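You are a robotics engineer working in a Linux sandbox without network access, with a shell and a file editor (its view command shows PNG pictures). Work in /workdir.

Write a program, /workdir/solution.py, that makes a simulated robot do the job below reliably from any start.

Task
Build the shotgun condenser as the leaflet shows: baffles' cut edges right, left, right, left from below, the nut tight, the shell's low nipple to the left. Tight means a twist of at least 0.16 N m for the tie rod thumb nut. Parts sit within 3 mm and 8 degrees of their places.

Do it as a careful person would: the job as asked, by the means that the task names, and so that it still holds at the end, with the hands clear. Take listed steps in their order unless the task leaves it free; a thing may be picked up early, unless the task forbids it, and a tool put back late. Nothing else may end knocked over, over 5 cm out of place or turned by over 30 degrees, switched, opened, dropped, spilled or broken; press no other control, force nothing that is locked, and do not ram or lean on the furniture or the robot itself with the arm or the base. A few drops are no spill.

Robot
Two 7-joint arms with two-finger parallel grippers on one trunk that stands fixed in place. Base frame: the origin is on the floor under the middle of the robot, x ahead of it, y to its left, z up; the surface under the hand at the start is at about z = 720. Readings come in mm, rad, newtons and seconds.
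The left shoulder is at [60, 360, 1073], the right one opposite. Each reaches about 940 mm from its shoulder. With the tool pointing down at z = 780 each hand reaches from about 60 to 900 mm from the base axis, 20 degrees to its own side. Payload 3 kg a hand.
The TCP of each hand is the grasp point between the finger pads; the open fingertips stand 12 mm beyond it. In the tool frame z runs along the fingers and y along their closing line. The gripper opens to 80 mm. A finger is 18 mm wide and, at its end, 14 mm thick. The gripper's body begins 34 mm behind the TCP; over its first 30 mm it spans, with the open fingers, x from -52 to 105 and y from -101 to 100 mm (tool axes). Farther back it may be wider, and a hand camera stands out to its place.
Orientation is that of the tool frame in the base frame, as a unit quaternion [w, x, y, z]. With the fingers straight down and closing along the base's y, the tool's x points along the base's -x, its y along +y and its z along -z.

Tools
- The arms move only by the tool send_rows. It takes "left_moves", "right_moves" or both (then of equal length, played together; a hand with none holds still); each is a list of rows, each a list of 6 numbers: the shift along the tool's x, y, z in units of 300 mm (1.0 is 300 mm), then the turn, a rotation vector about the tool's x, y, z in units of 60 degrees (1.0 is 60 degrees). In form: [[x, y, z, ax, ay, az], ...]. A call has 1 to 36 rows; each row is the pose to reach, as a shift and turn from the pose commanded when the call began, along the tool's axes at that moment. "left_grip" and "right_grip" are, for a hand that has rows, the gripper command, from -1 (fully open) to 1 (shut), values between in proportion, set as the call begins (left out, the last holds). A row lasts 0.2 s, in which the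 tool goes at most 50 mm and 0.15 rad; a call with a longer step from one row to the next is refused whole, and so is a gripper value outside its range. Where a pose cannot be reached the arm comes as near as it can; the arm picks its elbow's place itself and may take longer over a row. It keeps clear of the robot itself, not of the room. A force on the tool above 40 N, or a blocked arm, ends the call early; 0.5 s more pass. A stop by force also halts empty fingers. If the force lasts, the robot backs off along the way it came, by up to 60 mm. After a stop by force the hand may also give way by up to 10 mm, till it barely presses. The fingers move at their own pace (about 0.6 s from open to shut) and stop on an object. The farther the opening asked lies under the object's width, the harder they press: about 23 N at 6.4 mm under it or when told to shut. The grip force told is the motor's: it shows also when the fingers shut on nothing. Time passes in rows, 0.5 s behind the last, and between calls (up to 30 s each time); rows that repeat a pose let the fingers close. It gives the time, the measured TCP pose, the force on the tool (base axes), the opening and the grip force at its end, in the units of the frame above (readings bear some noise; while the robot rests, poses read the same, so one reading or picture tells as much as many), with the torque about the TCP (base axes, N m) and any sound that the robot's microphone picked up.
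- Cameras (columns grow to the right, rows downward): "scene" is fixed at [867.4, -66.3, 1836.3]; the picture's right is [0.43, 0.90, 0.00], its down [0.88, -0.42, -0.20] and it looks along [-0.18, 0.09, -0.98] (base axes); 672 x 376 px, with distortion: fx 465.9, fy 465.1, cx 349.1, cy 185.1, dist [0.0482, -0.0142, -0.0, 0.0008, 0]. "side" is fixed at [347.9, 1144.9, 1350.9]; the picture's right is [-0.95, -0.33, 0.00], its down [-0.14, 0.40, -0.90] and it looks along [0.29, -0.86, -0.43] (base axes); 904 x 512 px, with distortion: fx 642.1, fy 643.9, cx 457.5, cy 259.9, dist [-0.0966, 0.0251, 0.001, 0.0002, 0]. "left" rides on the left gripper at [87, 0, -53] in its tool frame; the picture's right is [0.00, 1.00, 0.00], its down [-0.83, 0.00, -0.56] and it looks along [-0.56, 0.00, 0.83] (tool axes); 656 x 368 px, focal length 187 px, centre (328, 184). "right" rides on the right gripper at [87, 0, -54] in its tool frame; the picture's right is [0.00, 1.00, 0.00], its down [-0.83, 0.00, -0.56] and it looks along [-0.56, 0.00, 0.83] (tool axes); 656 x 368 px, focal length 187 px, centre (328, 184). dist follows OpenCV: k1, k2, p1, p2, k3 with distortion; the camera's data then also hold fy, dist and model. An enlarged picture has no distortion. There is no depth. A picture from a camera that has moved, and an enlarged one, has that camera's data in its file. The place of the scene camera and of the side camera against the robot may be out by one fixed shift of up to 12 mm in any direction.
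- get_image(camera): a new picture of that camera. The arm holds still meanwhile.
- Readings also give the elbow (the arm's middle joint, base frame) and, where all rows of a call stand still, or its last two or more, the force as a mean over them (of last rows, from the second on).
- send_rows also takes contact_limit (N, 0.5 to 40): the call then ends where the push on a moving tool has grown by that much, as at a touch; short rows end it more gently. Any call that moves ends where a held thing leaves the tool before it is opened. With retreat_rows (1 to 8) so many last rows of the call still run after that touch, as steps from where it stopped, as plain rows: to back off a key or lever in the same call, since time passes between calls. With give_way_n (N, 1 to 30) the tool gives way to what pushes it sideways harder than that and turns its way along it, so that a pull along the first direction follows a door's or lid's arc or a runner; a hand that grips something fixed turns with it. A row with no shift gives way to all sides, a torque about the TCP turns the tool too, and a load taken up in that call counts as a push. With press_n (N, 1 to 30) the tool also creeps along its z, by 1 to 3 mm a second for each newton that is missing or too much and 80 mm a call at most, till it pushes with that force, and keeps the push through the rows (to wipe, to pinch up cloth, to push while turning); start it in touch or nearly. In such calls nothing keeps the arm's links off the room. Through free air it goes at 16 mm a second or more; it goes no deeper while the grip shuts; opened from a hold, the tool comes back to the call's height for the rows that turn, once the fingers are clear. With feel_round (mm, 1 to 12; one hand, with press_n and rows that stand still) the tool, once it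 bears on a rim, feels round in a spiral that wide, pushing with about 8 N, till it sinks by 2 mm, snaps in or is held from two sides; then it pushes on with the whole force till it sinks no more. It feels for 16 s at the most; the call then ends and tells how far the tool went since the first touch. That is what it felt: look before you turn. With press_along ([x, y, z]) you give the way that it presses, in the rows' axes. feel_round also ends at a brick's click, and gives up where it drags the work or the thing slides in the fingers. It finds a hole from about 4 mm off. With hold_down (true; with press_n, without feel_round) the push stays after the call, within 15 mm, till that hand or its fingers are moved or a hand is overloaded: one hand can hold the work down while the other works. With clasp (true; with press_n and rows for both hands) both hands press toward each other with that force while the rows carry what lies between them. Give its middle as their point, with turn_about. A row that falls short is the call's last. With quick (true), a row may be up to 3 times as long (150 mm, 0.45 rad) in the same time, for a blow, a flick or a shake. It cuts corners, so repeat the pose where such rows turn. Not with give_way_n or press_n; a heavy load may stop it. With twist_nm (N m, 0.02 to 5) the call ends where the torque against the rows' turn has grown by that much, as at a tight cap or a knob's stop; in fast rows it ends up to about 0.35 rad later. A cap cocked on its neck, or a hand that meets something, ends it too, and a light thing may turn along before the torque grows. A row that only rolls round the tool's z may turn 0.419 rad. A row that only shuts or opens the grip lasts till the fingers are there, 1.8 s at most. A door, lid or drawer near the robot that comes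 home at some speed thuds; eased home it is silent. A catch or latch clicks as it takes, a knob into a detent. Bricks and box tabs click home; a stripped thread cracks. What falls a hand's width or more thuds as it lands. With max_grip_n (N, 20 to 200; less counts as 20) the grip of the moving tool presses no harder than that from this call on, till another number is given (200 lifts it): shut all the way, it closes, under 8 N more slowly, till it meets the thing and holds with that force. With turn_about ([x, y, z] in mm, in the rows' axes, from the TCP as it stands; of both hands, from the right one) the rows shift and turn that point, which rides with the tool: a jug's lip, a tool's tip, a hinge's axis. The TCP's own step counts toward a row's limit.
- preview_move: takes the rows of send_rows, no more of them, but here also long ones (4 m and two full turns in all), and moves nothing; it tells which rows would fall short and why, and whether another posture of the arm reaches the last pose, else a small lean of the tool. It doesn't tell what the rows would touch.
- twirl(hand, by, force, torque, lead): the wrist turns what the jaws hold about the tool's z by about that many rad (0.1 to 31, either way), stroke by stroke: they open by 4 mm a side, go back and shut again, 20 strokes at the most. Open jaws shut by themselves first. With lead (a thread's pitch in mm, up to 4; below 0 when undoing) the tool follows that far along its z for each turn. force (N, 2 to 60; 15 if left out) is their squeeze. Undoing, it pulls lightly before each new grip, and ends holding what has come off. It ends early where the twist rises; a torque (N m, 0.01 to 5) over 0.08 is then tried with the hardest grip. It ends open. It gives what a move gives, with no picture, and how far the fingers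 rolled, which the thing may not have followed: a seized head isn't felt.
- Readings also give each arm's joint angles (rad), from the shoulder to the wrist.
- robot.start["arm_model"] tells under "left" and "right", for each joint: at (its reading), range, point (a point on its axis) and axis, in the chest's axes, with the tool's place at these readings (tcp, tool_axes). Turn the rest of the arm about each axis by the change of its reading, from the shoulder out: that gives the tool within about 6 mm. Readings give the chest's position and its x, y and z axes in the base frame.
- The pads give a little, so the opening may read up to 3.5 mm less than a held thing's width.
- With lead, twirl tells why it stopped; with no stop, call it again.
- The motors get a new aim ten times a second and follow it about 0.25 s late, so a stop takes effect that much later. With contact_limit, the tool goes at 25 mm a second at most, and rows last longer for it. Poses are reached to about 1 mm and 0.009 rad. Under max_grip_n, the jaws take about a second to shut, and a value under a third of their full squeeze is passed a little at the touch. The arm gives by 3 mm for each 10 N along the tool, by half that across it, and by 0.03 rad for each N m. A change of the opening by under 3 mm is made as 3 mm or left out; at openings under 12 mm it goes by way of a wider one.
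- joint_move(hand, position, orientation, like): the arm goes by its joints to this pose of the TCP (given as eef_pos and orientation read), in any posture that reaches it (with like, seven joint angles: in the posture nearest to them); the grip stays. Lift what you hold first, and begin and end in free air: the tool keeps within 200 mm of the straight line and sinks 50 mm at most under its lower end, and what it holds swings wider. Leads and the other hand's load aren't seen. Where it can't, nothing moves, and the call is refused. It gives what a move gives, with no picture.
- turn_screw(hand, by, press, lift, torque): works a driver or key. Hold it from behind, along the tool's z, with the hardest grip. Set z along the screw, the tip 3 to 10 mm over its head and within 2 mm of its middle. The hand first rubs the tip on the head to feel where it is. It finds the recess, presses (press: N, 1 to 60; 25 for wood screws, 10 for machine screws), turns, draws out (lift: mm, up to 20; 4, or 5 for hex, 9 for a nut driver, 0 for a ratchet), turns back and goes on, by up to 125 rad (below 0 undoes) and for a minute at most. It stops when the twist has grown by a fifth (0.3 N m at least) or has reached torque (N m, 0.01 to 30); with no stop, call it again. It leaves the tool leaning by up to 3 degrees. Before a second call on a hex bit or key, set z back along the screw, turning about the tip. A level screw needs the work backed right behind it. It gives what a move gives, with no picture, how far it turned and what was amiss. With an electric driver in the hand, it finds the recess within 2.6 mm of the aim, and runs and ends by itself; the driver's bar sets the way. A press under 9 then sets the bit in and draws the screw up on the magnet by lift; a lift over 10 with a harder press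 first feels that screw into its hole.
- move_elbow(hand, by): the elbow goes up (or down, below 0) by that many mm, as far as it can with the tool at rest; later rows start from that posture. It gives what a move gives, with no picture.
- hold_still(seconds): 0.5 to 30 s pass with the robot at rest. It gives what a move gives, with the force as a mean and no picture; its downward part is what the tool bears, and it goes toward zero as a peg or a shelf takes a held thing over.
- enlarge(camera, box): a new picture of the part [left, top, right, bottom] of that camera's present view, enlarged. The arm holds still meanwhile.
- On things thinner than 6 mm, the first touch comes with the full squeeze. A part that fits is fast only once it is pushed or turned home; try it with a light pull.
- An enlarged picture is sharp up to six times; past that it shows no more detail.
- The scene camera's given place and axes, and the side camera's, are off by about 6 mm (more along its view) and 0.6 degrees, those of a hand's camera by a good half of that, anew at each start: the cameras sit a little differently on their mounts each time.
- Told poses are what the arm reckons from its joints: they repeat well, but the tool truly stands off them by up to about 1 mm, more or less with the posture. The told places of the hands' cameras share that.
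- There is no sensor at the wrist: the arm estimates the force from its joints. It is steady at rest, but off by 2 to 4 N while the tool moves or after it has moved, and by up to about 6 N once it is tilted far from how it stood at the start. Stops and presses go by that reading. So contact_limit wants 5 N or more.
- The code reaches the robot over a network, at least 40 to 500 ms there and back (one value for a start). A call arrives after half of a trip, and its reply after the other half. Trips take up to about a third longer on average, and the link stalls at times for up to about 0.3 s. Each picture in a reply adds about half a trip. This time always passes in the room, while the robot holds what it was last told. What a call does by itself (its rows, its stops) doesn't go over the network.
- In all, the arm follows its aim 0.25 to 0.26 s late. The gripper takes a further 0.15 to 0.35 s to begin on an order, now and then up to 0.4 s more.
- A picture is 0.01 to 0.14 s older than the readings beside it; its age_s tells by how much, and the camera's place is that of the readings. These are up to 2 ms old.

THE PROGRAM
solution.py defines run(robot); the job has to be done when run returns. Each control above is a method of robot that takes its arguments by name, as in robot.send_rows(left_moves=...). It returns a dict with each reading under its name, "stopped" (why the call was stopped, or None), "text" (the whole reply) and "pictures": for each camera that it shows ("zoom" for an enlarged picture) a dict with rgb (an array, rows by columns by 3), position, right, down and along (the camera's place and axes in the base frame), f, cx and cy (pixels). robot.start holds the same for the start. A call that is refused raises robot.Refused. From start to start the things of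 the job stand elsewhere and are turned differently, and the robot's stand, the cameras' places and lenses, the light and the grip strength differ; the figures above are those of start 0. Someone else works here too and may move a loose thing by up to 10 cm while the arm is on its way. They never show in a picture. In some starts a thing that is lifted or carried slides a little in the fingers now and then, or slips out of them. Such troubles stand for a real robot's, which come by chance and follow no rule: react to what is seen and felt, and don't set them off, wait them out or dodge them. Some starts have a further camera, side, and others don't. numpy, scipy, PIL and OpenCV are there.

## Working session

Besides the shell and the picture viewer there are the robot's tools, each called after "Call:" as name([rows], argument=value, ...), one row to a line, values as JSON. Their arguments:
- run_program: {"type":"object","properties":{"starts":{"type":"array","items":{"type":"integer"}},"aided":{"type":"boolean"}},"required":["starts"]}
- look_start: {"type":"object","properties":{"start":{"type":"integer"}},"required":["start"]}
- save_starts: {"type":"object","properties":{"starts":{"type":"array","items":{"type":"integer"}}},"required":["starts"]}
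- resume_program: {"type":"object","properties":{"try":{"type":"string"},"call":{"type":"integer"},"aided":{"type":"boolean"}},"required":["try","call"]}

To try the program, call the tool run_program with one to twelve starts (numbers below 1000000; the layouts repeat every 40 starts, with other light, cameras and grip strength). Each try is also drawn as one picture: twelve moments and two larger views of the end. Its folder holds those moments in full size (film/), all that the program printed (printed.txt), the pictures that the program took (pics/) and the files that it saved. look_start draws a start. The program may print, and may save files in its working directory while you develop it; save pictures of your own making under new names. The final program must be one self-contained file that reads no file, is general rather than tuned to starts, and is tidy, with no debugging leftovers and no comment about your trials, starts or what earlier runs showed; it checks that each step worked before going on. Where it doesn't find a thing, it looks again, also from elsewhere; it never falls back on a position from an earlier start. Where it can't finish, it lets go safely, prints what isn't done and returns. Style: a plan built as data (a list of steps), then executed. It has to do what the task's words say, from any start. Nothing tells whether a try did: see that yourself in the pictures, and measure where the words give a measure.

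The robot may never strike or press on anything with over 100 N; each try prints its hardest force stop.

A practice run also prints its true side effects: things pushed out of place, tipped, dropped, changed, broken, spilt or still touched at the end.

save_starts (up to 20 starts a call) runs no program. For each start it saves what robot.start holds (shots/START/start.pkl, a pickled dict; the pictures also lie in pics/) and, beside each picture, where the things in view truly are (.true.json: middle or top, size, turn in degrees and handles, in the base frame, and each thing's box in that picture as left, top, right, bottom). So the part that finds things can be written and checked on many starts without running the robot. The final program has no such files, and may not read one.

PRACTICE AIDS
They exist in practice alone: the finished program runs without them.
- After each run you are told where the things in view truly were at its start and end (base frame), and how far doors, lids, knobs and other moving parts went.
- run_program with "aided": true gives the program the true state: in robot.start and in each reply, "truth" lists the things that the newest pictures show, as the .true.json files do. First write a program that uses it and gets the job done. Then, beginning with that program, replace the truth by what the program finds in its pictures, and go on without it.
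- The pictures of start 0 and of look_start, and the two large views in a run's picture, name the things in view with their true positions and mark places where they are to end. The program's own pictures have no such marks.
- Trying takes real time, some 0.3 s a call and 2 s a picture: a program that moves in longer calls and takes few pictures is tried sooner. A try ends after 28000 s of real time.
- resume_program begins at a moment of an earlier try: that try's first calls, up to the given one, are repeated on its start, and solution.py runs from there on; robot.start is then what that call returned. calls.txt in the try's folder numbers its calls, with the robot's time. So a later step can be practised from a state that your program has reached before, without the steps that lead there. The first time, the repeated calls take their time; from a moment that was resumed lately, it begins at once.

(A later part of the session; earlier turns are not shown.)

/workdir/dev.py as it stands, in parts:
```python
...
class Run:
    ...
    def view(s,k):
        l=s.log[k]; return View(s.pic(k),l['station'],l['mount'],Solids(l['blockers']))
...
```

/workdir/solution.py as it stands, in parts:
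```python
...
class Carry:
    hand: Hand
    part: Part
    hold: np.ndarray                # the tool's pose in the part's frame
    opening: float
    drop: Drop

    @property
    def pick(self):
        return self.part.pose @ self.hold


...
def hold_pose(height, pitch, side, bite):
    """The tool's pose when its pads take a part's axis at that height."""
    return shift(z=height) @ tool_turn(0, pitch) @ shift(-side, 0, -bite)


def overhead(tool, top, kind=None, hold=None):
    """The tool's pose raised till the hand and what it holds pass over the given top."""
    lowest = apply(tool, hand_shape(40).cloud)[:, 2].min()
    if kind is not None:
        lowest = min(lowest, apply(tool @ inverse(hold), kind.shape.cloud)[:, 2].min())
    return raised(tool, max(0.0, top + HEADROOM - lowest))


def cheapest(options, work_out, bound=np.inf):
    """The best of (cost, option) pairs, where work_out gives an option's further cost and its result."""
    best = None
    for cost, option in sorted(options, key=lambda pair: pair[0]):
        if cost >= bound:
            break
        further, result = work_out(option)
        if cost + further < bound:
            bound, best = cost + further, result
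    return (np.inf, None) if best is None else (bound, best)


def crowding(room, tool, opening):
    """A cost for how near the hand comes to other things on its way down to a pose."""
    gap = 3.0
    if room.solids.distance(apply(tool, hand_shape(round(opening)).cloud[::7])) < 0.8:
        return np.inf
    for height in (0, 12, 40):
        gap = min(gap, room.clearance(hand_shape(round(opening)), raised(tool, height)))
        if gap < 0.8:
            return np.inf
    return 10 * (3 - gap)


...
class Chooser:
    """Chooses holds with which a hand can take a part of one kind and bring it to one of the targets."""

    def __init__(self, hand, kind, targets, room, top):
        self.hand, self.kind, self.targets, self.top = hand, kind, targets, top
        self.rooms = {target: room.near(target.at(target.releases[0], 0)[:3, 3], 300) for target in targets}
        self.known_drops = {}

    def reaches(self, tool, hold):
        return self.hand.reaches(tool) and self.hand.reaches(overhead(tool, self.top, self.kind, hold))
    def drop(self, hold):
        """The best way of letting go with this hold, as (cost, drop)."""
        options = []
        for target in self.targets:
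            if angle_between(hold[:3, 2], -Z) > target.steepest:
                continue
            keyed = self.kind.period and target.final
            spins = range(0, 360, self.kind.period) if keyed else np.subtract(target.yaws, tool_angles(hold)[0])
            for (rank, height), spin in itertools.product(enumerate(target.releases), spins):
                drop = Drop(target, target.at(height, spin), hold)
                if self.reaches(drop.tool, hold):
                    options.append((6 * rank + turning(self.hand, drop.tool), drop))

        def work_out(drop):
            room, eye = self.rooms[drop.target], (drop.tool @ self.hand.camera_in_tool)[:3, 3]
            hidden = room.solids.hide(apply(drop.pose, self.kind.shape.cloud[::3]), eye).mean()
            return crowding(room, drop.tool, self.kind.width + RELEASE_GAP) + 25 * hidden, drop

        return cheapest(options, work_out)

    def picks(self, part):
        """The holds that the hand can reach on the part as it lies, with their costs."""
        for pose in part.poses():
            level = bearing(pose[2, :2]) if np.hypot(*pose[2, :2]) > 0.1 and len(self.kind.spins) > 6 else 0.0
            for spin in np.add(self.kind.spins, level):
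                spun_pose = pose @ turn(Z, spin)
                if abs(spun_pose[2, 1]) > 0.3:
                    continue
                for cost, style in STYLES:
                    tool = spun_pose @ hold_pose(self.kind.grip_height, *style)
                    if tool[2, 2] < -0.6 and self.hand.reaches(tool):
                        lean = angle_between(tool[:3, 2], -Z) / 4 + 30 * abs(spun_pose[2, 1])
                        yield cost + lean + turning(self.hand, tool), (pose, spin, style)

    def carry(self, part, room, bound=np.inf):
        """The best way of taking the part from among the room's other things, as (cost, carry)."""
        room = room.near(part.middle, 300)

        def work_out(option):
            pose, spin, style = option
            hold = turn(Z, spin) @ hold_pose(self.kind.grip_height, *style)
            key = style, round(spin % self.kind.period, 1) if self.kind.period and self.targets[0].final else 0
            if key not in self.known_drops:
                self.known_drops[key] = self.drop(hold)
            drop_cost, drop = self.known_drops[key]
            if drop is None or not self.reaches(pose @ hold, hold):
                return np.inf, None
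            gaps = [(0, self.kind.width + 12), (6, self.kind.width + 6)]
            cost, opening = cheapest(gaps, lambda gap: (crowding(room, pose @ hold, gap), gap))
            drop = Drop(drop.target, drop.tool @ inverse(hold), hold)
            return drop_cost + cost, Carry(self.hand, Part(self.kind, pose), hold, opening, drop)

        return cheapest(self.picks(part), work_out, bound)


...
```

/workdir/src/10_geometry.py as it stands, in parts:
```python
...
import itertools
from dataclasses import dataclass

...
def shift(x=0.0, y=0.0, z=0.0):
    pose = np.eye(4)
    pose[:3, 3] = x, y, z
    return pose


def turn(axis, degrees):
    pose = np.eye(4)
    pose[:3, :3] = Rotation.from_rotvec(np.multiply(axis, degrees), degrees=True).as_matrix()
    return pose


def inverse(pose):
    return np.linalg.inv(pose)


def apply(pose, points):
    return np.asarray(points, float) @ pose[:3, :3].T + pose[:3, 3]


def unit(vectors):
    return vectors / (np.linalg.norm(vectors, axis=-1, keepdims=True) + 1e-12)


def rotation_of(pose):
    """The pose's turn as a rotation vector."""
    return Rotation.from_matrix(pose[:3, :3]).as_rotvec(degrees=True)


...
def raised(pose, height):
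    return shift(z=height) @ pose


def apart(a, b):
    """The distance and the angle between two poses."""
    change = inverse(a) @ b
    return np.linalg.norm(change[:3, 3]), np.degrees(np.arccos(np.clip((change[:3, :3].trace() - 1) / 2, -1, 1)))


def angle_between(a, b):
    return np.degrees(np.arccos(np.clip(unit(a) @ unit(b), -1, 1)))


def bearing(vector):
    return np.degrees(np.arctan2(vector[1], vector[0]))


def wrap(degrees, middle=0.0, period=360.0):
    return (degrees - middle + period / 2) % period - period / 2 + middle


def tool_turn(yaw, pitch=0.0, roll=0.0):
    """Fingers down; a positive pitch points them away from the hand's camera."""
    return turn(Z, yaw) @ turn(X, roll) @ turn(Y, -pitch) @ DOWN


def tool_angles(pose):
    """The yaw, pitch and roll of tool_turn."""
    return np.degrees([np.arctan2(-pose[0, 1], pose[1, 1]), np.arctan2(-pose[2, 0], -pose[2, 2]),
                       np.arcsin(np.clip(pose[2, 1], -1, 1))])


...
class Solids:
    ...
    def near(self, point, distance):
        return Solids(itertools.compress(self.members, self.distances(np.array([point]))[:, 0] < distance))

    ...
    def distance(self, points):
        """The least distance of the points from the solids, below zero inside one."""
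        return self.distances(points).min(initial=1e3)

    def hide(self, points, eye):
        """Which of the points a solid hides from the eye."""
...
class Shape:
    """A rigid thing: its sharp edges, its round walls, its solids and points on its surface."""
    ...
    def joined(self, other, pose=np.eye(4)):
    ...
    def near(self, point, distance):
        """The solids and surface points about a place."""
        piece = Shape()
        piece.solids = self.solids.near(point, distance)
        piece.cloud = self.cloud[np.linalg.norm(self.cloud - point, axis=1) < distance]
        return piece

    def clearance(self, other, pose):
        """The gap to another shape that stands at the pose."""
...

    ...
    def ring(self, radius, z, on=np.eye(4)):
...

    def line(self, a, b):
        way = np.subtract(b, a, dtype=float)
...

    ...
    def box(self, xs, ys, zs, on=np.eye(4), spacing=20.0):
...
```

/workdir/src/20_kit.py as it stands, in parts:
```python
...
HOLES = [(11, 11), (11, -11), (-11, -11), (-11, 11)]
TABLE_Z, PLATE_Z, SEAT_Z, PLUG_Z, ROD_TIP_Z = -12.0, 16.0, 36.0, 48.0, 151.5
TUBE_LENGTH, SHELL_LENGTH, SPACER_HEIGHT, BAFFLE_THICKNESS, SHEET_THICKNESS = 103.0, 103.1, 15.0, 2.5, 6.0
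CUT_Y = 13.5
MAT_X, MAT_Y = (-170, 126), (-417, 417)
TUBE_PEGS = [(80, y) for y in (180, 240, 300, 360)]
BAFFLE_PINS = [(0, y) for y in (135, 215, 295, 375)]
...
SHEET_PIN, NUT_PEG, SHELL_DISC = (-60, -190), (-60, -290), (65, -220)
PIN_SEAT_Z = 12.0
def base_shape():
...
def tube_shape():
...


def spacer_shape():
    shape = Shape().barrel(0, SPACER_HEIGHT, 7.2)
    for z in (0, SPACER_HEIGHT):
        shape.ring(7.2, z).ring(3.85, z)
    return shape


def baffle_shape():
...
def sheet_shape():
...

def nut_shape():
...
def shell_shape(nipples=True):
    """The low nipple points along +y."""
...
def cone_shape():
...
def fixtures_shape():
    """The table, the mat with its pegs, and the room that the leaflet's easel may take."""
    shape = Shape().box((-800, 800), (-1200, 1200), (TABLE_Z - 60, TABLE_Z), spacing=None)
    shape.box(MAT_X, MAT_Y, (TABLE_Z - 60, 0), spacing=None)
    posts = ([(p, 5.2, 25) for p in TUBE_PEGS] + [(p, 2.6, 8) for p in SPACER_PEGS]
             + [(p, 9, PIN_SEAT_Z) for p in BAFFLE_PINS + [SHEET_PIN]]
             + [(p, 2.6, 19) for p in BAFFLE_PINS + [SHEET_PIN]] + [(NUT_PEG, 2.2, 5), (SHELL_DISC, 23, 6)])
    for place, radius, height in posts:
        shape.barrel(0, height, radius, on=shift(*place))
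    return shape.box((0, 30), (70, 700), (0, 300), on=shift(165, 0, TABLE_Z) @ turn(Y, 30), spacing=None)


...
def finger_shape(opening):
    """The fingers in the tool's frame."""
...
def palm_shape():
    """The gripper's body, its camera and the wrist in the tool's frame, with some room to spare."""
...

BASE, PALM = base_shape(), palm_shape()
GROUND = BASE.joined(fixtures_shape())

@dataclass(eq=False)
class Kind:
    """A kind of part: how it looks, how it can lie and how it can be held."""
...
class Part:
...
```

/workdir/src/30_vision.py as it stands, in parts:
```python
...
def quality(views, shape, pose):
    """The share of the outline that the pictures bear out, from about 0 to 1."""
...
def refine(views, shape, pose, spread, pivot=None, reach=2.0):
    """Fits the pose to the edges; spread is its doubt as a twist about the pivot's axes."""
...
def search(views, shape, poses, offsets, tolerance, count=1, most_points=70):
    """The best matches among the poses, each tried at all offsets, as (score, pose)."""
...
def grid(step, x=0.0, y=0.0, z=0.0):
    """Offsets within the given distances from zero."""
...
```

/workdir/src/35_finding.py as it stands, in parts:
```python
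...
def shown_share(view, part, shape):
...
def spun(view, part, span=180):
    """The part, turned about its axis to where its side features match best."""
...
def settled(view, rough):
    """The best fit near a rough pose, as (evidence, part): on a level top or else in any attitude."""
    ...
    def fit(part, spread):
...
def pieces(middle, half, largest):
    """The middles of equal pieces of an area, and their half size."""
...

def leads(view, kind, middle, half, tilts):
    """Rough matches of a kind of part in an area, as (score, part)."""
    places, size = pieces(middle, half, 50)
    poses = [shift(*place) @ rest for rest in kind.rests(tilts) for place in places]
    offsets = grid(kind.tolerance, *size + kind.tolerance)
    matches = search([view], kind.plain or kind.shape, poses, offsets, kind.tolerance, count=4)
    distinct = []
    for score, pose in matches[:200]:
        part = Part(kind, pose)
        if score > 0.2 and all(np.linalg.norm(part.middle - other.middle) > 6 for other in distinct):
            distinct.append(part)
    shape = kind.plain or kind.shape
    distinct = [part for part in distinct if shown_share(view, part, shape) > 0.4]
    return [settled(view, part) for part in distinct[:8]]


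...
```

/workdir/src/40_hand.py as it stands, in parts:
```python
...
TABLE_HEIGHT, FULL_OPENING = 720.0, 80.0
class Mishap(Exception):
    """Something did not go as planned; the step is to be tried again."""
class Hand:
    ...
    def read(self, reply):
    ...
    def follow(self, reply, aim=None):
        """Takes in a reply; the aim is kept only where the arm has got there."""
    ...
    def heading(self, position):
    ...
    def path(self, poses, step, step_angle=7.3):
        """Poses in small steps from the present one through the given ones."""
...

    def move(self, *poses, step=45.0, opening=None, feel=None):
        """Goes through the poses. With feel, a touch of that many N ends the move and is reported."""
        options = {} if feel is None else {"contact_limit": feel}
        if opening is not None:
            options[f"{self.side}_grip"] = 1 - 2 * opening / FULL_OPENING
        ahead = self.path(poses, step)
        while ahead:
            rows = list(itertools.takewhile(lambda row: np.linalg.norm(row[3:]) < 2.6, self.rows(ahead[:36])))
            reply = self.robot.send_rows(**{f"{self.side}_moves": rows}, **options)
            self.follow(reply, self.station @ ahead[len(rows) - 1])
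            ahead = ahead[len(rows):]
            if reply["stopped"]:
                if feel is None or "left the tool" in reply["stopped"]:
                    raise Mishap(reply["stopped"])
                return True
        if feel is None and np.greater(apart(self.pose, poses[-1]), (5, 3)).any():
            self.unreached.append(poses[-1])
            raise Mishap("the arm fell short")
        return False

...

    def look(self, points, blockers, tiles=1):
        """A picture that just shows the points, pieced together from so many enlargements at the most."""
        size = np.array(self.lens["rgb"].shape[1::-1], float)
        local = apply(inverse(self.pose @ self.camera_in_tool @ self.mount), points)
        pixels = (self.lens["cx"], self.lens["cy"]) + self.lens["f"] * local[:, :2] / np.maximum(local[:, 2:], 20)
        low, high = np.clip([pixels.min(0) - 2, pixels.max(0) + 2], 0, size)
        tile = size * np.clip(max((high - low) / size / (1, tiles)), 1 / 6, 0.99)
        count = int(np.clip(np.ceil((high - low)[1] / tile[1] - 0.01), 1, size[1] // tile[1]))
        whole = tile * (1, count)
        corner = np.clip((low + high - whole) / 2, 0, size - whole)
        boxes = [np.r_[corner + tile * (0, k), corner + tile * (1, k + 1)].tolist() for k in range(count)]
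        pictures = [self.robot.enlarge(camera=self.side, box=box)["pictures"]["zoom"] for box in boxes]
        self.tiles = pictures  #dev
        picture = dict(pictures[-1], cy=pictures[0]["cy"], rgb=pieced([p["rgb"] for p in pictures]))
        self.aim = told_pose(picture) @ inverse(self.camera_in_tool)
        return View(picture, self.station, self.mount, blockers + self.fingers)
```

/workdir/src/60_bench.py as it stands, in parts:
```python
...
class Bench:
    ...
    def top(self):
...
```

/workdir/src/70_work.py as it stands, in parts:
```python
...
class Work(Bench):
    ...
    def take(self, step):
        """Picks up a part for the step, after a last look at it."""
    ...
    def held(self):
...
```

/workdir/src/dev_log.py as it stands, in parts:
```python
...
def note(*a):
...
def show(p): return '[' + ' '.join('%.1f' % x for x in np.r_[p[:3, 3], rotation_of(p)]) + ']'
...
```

```bash
cd /workdir && cp -r src bak/src_012b && python3 - <<'EOF'
import re
def sub(path, old, new, count=1):
    t=open(path).read()
    assert old in t, (path, old)
    open(path,'w').write(t.replace(old,new,count))
K='src/20_kit.py'
sub(K,"CUT_Y = 13.5\nMAT_X, MAT_Y = (-170, 126), (-417, 417)\n","TUBE_TOP_Z, CUT_Y = SEAT_Z + TUBE_LENGTH, 13.5\nMAT_X, MAT_Y = (-171, 131), (-422, 422)\n")
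sub(K,'''def spacer_shape():''','''def tube_tops_shape():
    shape = Shape()
    for hole in HOLES:
        shape.ring(5.85, 0, shift(*hole)).ring(5.35, 0, shift(*hole))
    return shape


def spacer_shape():''')
sub(K,'''    """The table, the mat with its pegs, and the room that the leaflet's easel may take."""
    shape = Shape().box((-800, 800), (-1200, 1200), (TABLE_Z - 60, TABLE_Z), spacing=None)
''','''    """The table and its neighbour, the mat with its pegs, and the room that the leaflet's easel may take."""
    shape = Shape().box((-800, 800), (-1200, 1200), (TABLE_Z - 60, TABLE_Z), spacing=None)
    shape.box((-800, 800), (590, 1200), (TABLE_Z - 60, 15), spacing=None)
''')
sub(K,'''BASE, PALM = base_shape(), palm_shape()''','''def snag_shape(opening):
    """Where something must be that has stopped the fingertips."""
    shape = Shape()
    for side in (-1, 1):
        shape.box((-9, 9), (side * opening / 2, side * (opening / 2 + 14)), (12, 16))
    return shape


BASE, TUBE_TOPS, PALM = base_shape(), tube_tops_shape(), palm_shape()''')
t=open(K).read()
a=t.index('@dataclass(eq=False)\nclass Kind:'); b=t.index('@dataclass(eq=False)\nclass Part:')
t=t[:a]+'''def resting(shape, pose):
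    """The pose, raised or lowered till the shape's lowest point is on the mat's level."""
    return raised(pose, -apply(pose, shape.cloud)[:, 2].min())


@dataclass(eq=False)
class Kind:
    """A kind of part: how it looks, how it can lie and how it can be held."""
    name: str
    shape: Shape
    height: float
    width: float                    # between the fingers
    grips: tuple                    # where on its axis the pads can take it; the first is for building it in
    attitudes: dict                 # for each tilt in which it can rest, the yaws that look different
    tolerance: float                # the step in which it is searched for
    lean: float = 18.0              # how far from level it may be let go, and still settle
    homes: tuple = ()               # its poses on the kit's pegs
    period: int = 0                 # the turn about its axis that leaves it the same; 0 for any
    flip: np.ndarray = None         # the axis of a half turn with which it may as well be built in
    spins: tuple = tuple(range(0, 360, 15))     # the tool's yaws at which it can be held
    plain: Shape = None             # its shape without the features on its side

    @property
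    def middle(self):
        return self.height / 2 * Z

    def rests(self, tilts):
        """Its poses on the mat's level, with its middle over the origin."""
        return [resting(self.shape, turn(Z, yaw) @ turn(Y, tilt) @ shift(*-self.middle))
                for tilt in tilts for yaw in self.attitudes[tilt]]


TUBE = Kind("tube", tube_shape(), TUBE_LENGTH, 12.7, (97, 70, 51.5), {0: [0], 90: range(0, 180, 6)}, 2.0, lean=0,
            flip=X, homes=tuple(shift(*peg) for peg in TUBE_PEGS))
SPACER = Kind("spacer", spacer_shape(), SPACER_HEIGHT, 14.4, (10,), {0: [0], 90: range(0, 180, 15)}, 1.2, flip=X)
BAFFLE = Kind("baffle", baffle_shape(), BAFFLE_THICKNESS, 49.7, (1,), {0: range(0, 360, 15)}, 1.5, period=360, flip=Y,
              homes=tuple(shift(*pin, PIN_SEAT_Z) @ turn(Z, 180 * k) for k, pin in enumerate(BAFFLE_PINS)),
              spins=(75, 90, 105, 255, 270, 285))
SHEET = Kind("tube sheet", sheet_shape(), SHEET_THICKNESS, 49.7, (4,), {0: range(0, 90, 15)}, 1.5, period=90, flip=X,
             homes=(shift(*SHEET_PIN, PIN_SEAT_Z),))
NUT = Kind("thumb nut", nut_shape(), 15.0, 23.0, (10,), {0: [0], 180: [0], 90: range(0, 360, 20)}, 1.2)
SHELL = Kind("shell", shell_shape(), SHELL_LENGTH, 54.4, (95, 51.5, 9), {0: [0], 90: range(-90, 90, 6)}, 2.0, lean=9,
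             period=360, plain=shell_shape(nipples=False))
CONE = Kind("cone", cone_shape(), 68.0, 22.6, (60,), {0: [0], 16: range(0, 360, 45), 109: range(0, 360, 15)}, 2.0)


'''+t[b:]
open(K,'w').write(t)

F='src/35_finding.py'
t=open(F).read()
a=t.index('def leads(')
t=t[:a]+'''def leads(view, kind, middle, half, tilts, level=0.0):
    """Matches of a kind of part in an area, as (evidence, part)."""
    shape = kind.plain or kind.shape
    places, size = pieces(middle, half, 50)
    poses = [shift(*place, level) @ rest for rest in kind.rests(tilts) for place in places]
    matches = search([view], shape, poses, grid(kind.tolerance, *size + kind.tolerance), kind.tolerance, count=4)
    distinct = []
    for score, pose in matches[:200]:
        part = Part(kind, pose)
        if score > 0.2 and all(np.linalg.norm(part.middle - other.middle) > 6 for other in distinct):
            distinct.append(part)
    distinct = [part for part in distinct if shown_share(view, part, shape) > 0.4]
    return [settled(view, part) for part in distinct[:8]]


def identified(view, part):
    """The best fit where a part is thought to be, as (evidence, part); if that is poor, in each attitude."""
    kind = part.kind
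    score, seen = settled(view, part)
    for tilt in kind.attitudes if score < 0.75 else ():
        for other in leads(view, kind, part.middle[:2], (10, 10), [tilt], part.cloud[:, 2].min()):
            if other[0] > score + 0.05:
                score, seen = other
    return score, spun(view, seen)


def in_fingers(view, part, tool):
    """The best fit of a held part, as (quality, part); it may have slid or tipped between the pads."""
    kind, shape = part.kind, part.kind.plain or part.kind.shape

    def weight(pose):
        """Small for a flat part seen edge on, which fits any straight line."""
        facing = abs(unit(view.eye - pose[:3, 3]) @ pose[:3, 2])
        return np.sqrt(min(1.0, facing / 0.3)) if kind.height < kind.width / 4 else 1.0

    pivot = tool @ shift(z=4)
    tips = np.arange(-60, 60.1, np.clip(150 / kind.height, 1.5, 3))
    poses = [pivot @ turn(Y, tip) @ inverse(pivot) @ part.pose for tip in tips]
    matches = search([view], shape, poses, grid(1.0, 10, 0, 14) @ tool[:3, :3].T, 1.0, most_points=120)
    slid = sorted(matches, key=lambda match: -match[0] * weight(match[1]))[:3]
    kept, free = (0.5, 0.5, 0.5, 0.4, 0.4, 1.5), (4, 1, 4, 0.7, 8, 4)
    trials = [(1.0, part.pose, kept), (0.96, part.pose, free)] + [(0.87, pose, free) for _, pose in slid]
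    fits = [(odds, refine([view], shape, pose, spread, pivot)) for odds, pose, spread in trials]
    note("fits", *[f"{quality([view], shape, f):.2f}{show(inverse(pivot) @ f @ inverse(part.pose) @ pivot)}" for _, f in fits[:3]])  #dev
    best = max(fits, key=lambda fit: fit[0] * quality([view], shape, fit[1]) * weight(fit[1]))[1]
    return quality([view], shape, best), Part(kind, best)


def bundle_twist(view, base):
    """How far the tubes' tops are turned about the rod, as (quality, angle)."""
    poses = [base @ shift(z=TUBE_TOP_Z) @ turn(Z, angle) for angle in np.arange(-18, 18.1, 1.5)]
    rough = search([view], TUBE_TOPS, poses, grid(0.5, 2.5, 2.5), 0.5, most_points=999)[0][1]
    pose = refine([view], TUBE_TOPS, rough, (1, 1, 0.05, 0, 0, 2), reach=0.8)
    return quality([view], TUBE_TOPS, pose), rotation_of(inverse(base) @ pose)[2]
'''
open(F,'w').write(t)

H='src/40_hand.py'
t=open(H).read()
a=t.index('    def move(self'); b=t.index('    def look(self')
t=t[:a]+'''    def send(self, rows, opening=None, **options):
        if opening is not None:
            options[f"{self.side}_grip"] = 1 - 2 * min(opening, FULL_OPENING) / FULL_OPENING
        return self.robot.send_rows(**{f"{self.side}_moves": rows}, **options)

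    def move(self, *poses, step=45.0, opening=None, feel=None):
        """Goes through the poses. With feel, a touch of that many N ends the move and is reported."""
        options = {} if feel is None else {"contact_limit": feel}
        while poses:
            steps = self.path(poses, step)
            rows = list(itertools.takewhile(lambda row: np.linalg.norm(row[3:]) < 2.6, self.rows(steps[:36])))
            goal, poses = steps[len(rows) - 1], steps[len(rows):]
            self.follow(self.send(rows, opening, **options), self.station @ goal)
            stopped = self.reply["stopped"]
            if stopped and (feel is None or "left the tool" in stopped):
                raise Mishap(stopped)
            if stopped:
                return True
            if np.greater(apart(self.pose, goal), (3, 2)).any(): note("SHORT", show(goal), show(self.pose), len(poses), self.reply[self.side + "_joint angles"])  #dev
            if np.greater(apart(self.pose, goal), (40, 20) if poses else (5, 3)).any():
                self.unreached.append(goal)
                raise Mishap("the arm fell short")
        return False

    def grip(self, opening):
        """Opens or shuts the fingers; where a force cuts that short, the hand gives way and they go on."""
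        for _ in range(3):
            self.follow(self.send([[0.0] * 6], opening), self.aim)
            if not self.reply["stopped"]:
                return

    def feel_in(self):
        """Feels round for the way down, with a part that bears on a rim."""
        down = -self.pose[2, :3]
        self.follow(self.send([[0.0] * 6] * 3, press_n=10, feel_round=3, press_along=down.tolist()))
        note("FEEL", [l for l in self.reply["text"].splitlines() if not l.startswith(("left", "right", "chest", "clock"))])  #dev

'''+t[b:]
open(H,'w').write(t)
EOF
cat > src/50_holds.py <<'EOF'
# ---------------------------------------------------------------- choosing how to hold a part

END_PITCHES = (0, 8, 16, 26, 36, 45, 55, 62, 70)
SIDE_PITCHES = (45, 55, 64, 73, 82, 90, 98, 107, 116, 125, 135, 145)
# How far beside the pads' middle and beyond the TCP the part's axis may lie, with a cost for each.
BITES = [(1.5 * abs(side) + cost, side, bite) for side in (0, 3, -3, 5.5, -5.5)
         for bite, cost in ((4, 0), (7, 4), (9.5, 14))] + [(40, 0, 11.9)]
HEADROOM, RELEASE_GAP, OVERTRAVEL = 14.0, 6.0, 2.5


@functools.lru_cache(maxsize=None)
def hand_shape(opening):
    return finger_shape(opening).joined(PALM)


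@functools.lru_cache(maxsize=None)
def hold_pose(height, pitch, side, bite):
    """The tool's pose when its pads take a part's axis at that height."""
    return shift(z=height) @ tool_turn(0, pitch) @ shift(-side, 0, -bite)


def lowest_point(tool):
    return apply(tool, hand_shape(40).cloud)[:, 2].min()


def overhead(tool, top, kind=None, hold=None):
    """The tool's pose raised till the hand and what it holds pass over the given top."""
    lowest = lowest_point(tool)
    if kind is not None:
        lowest = min(lowest, apply(tool @ inverse(hold), kind.shape.cloud)[:, 2].min())
    return raised(tool, max(0.0, top + HEADROOM - lowest))


def cheapest(options, work_out, bound=np.inf):
    """The best of (cost, option) pairs, where work_out gives an option's further cost and its result."""
    best = None
    for cost, option in sorted(options, key=lambda pair: pair[0]):
        if cost >= bound:
            break
        further, result = work_out(option)
        if cost + further < bound:
            bound, best = cost + further, result
    return (np.inf, None) if best is None else (bound, best)


def crowding(room, tool, opening):
    """A cost for how near the hand comes to other things on its way down to a pose."""
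    gap = 3.0
    if room.solids.distance(apply(tool, hand_shape(round(opening)).cloud[::7])) < 0.8:
        return np.inf
    for height in (0, 12, 40):
        gap = min(gap, room.clearance(hand_shape(round(opening)), raised(tool, height)))
        if gap < 0.8:
            return np.inf
    return 10 * (3 - gap)


def turning(hand, tool):
    return abs(wrap(tool_angles(tool)[0] - hand.heading(tool[:3, 3]))) / 25


@dataclass(eq=False)
class Drop:
    """A way of letting go of a part."""
    target: object
    hold: np.ndarray                # the hold for which it was chosen
    pose: np.ndarray                # the part's pose as it is let go
    rest: np.ndarray                # the pose in which it is then to stay
    run: float                      # how far above its release it may first meet something
    on_touch: bool                  # whether it is pushed home, with its release a little deeper than it can go

    @property
    def tool(self):
        return self.pose @ self.hold

    def with_hold(self, hold):
        """The same for a hold that differs only by a turn about the part's axis."""
        change = self.hold @ inverse(hold)
        return replace(self, hold=hold, pose=self.pose @ change, rest=self.rest @ change)


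@dataclass(eq=False)
class Seat:
    """A part's place in the condenser; the heights are those of its underside."""
    pose: np.ndarray
    entry: float                    # where it first meets something
    releases: tuple = ()            # where it may be let go to slide down, the best first; if none, it is pushed home
    steepest: float = 50.0          # the most that the tool may be pitched
    yaws: tuple = tuple(range(0, 360, 15))
    over_tubes: bool = False
    final, lying, play = True, False, 1.0

    def drops(self, kind, hold):
        if angle_between(hold[:3, 2], -Z) > self.steepest:
            return
        spins = range(0, 360, kind.period) if kind.period else np.subtract(self.yaws, tool_angles(hold)[0])
        for rank, height in enumerate(self.releases or [self.pose[2, 3] - OVERTRAVEL]):
            for rest in [self.pose @ turn(Z, spin) for spin in spins]:
                pose = raised(rest, height - rest[2, 3])
                yield 6 * rank, Drop(self, hold, pose, rest, self.entry - height, not self.releases)

    def aftermath(self, hand, room, part):
        return 0.0


@dataclass(eq=False)
class Stand:
    """A place on the mat where a part can be stood up or laid down, to be taken anew."""
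    pose: np.ndarray
    lying: bool
    final, over_tubes, play = False, False, 2.5

    def drops(self, kind, hold):
        def tilted(angle):
            return resting(kind.shape, turn(Y, angle) @ turn(Z, -tool_angles(hold)[0]) @ shift(*-kind.middle))

        tilts = [side * tilt for tilt in kind.attitudes if 45 < tilt < 135 for side in (1, -1)] if self.lying else [0]
        for tilt, lean in itertools.product(tilts, sorted({kind.lean * share for share in (0, 0.5, -0.5, 1, -1)})):
            pose, rest = tilted(tilt + lean), tilted(tilt)
            if lowest_point(pose @ hold) > 0.8:
                cost = abs(lean) + angle_between((pose @ hold)[:3, 2], -Z) / 4
                for place in [self.pose @ turn(Z, yaw) for yaw in range(0, 360, 30)]:
                    yield cost, Drop(self, hold, raised(place @ pose, -OVERTRAVEL), place @ rest, OVERTRAVEL, True)

    def aftermath(self, hand, room, part):
        """A cost for taking the part again from here, by its top."""
        if room.solids.distance(part.cloud + 6 * Z) < 5.5:
            return np.inf
        if not self.lying:
            return 0.0
        tool = shift(*apply(part.pose, part.kind.grips[0] * Z)) @ tool_turn(bearing(part.pose[:2, 2]), -45)
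        tool = raised(tool, max(0.0, 3 - lowest_point(tool)))
        return crowding(room, tool, part.kind.width + 12) + turning(hand, tool) if hand.reaches(tool) else np.inf


@dataclass(eq=False)
class Carry:
    hand: Hand
    part: Part
    hold: np.ndarray                # the tool's pose in the part's frame
    opening: float
    drop: Drop                      # None for a part that is only to be set aside
    twist: float = 0.0              # of the tubes that it is to go over
    mishaps: int = 0

    @property
    def pick(self):
        return self.part.pose @ self.hold


class Chooser:
    """Chooses holds with which a hand can take a part of one kind and bring it to one of the targets."""

    def __init__(self, hand, kind, targets, room, top):
        self.hand, self.kind, self.targets, self.top = hand, kind, targets, top
        self.rooms = {target: room.near(target.pose[:3, 3], 330) for target in targets}
        self.known_drops = {}

    def reaches(self, tool, hold):
        return self.hand.reaches(tool) and self.hand.reaches(overhead(tool, self.top, self.kind, hold))

    def drop(self, hold):
        """The best way of letting go with this hold, as (cost, drop)."""
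        def work_out(drop):
            if not self.reaches(drop.tool, hold):
                return np.inf, None
            room, eye = self.rooms[drop.target], (drop.tool @ self.hand.camera_in_tool)[:3, 3]
            tool = drop.tool if drop.target.final else raised(drop.tool, OVERTRAVEL)
            cost = crowding(room, tool, self.kind.width + RELEASE_GAP)
            if cost < np.inf:
                cost += drop.target.aftermath(self.hand, room, Part(self.kind, drop.rest))
                cost += 25 * room.solids.hide(apply(raised(drop.pose, OVERTRAVEL), self.kind.shape.cloud[::3]), eye).mean()
            return cost, drop

        options = [(cost + turning(self.hand, drop.tool), drop)
                   for target in self.targets for cost, drop in target.drops(self.kind, hold)]
        return cheapest(options, work_out)

    def styles(self):
        """The holds about the part's x axis, with their costs: on its top, or for laying it down on its side."""
        lying = self.targets[0].lying
        heights, pitches = (self.kind.grips, SIDE_PITCHES) if lying else (self.kind.grips[:1], END_PITCHES)
        for height, pitch, (cost, side, bite) in itertools.product(heights, pitches, BITES):
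            cost += abs(height - self.kind.height / 2) / 3 if lying else pitch
            for signed in {pitch, -pitch}:
                yield cost, (height, signed, side, bite)

    def picks(self, part):
        """The holds that the hand can reach on the part as it lies, with their costs."""
        styles = list(self.styles())
        for pose in part.poses():
            level = bearing(pose[2, :2]) if np.hypot(*pose[2, :2]) > 0.1 and self.kind is not BAFFLE else 0.0
            for spin in np.add(self.kind.spins, level):
                spun_pose = pose @ turn(Z, spin)
                for cost, style in styles if abs(spun_pose[2, 1]) < 0.3 else ():
                    tool = spun_pose @ hold_pose(*style)
                    if tool[2, 2] < -0.6 and self.hand.reaches(tool):
                        lean = angle_between(tool[:3, 2], -Z) / 4 + 30 * abs(spun_pose[2, 1])
                        yield cost + lean + turning(self.hand, tool), (pose, spin, style)

    def carry(self, part, room, bound=np.inf):
        """The best way of taking the part from among the room's other things, as (cost, carry)."""
        kind, room = self.kind, room.near(part.middle, 330)

        def work_out(option):
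            pose, spin, style = option
            hold = turn(Z, spin) @ hold_pose(*style)
            key = style, round(spin % kind.period, 1) if kind.period else 0
            if self.known_drops.get(key, (0,))[0] == np.inf or not self.reaches(pose @ hold, hold):
                return np.inf, None
            gaps = [(0, kind.width + 12), (6, kind.width + 6)]
            cost, opening = cheapest(gaps, lambda gap: (crowding(room, pose @ hold, gap), gap))
            if opening is None or kind.shape.clearance(hand_shape(round(kind.width + 8)), hold) < 0:
                return np.inf, None
            if key not in self.known_drops:
                self.known_drops[key] = self.drop(hold)
            drop_cost, drop = self.known_drops[key]
            return cost + drop_cost, drop and Carry(self.hand, Part(kind, pose), hold, opening, drop.with_hold(hold))

        return cheapest(self.picks(part), work_out, bound)

    def grab(self, part, room, bound=np.inf):
        """The best rough hold across a part, just to set it aside, as (cost, carry)."""
        room, cloud = room.near(part.middle, 330), part.cloud
        deepest = max(cloud[:, 2].min() + 1, part.middle[2] - 12)

        def work_out(option):
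            yaw, pitch, lift, margin = option
            tool = shift(*part.middle) @ tool_turn(yaw, pitch)
            across = apply(inverse(tool), cloud)[:, 1]
            tool = tool @ shift(y=(across.min() + across.max()) / 2)
            tool = raised(tool, deepest + lift - apply(tool, finger_shape(40).cloud)[:, 2].min())
            hold, opening = inverse(part.pose) @ tool, np.ptp(across) + margin
            if opening > FULL_OPENING or not self.reaches(tool, hold) or part.kind.shape.clearance(PALM, hold) < 0:
                return np.inf, None
            cost = crowding(room, tool, opening) + turning(self.hand, tool) + np.ptp(across) / 4
            return cost, Carry(self.hand, Part(part.kind, part.pose), hold, opening, None)

        options = itertools.product(range(0, 360, 15), (0, 16, -16, 36, -36), (0, 2, 5, 9), (12, 6))
        return cheapest([(abs(o[1]) + 14 * o[2] - o[3], o) for o in options], work_out, bound)
EOF
sed -i 's/^from dataclasses import dataclass$/from dataclasses import dataclass, replace/' src/10_geometry.py
```

```text
(no output)
```

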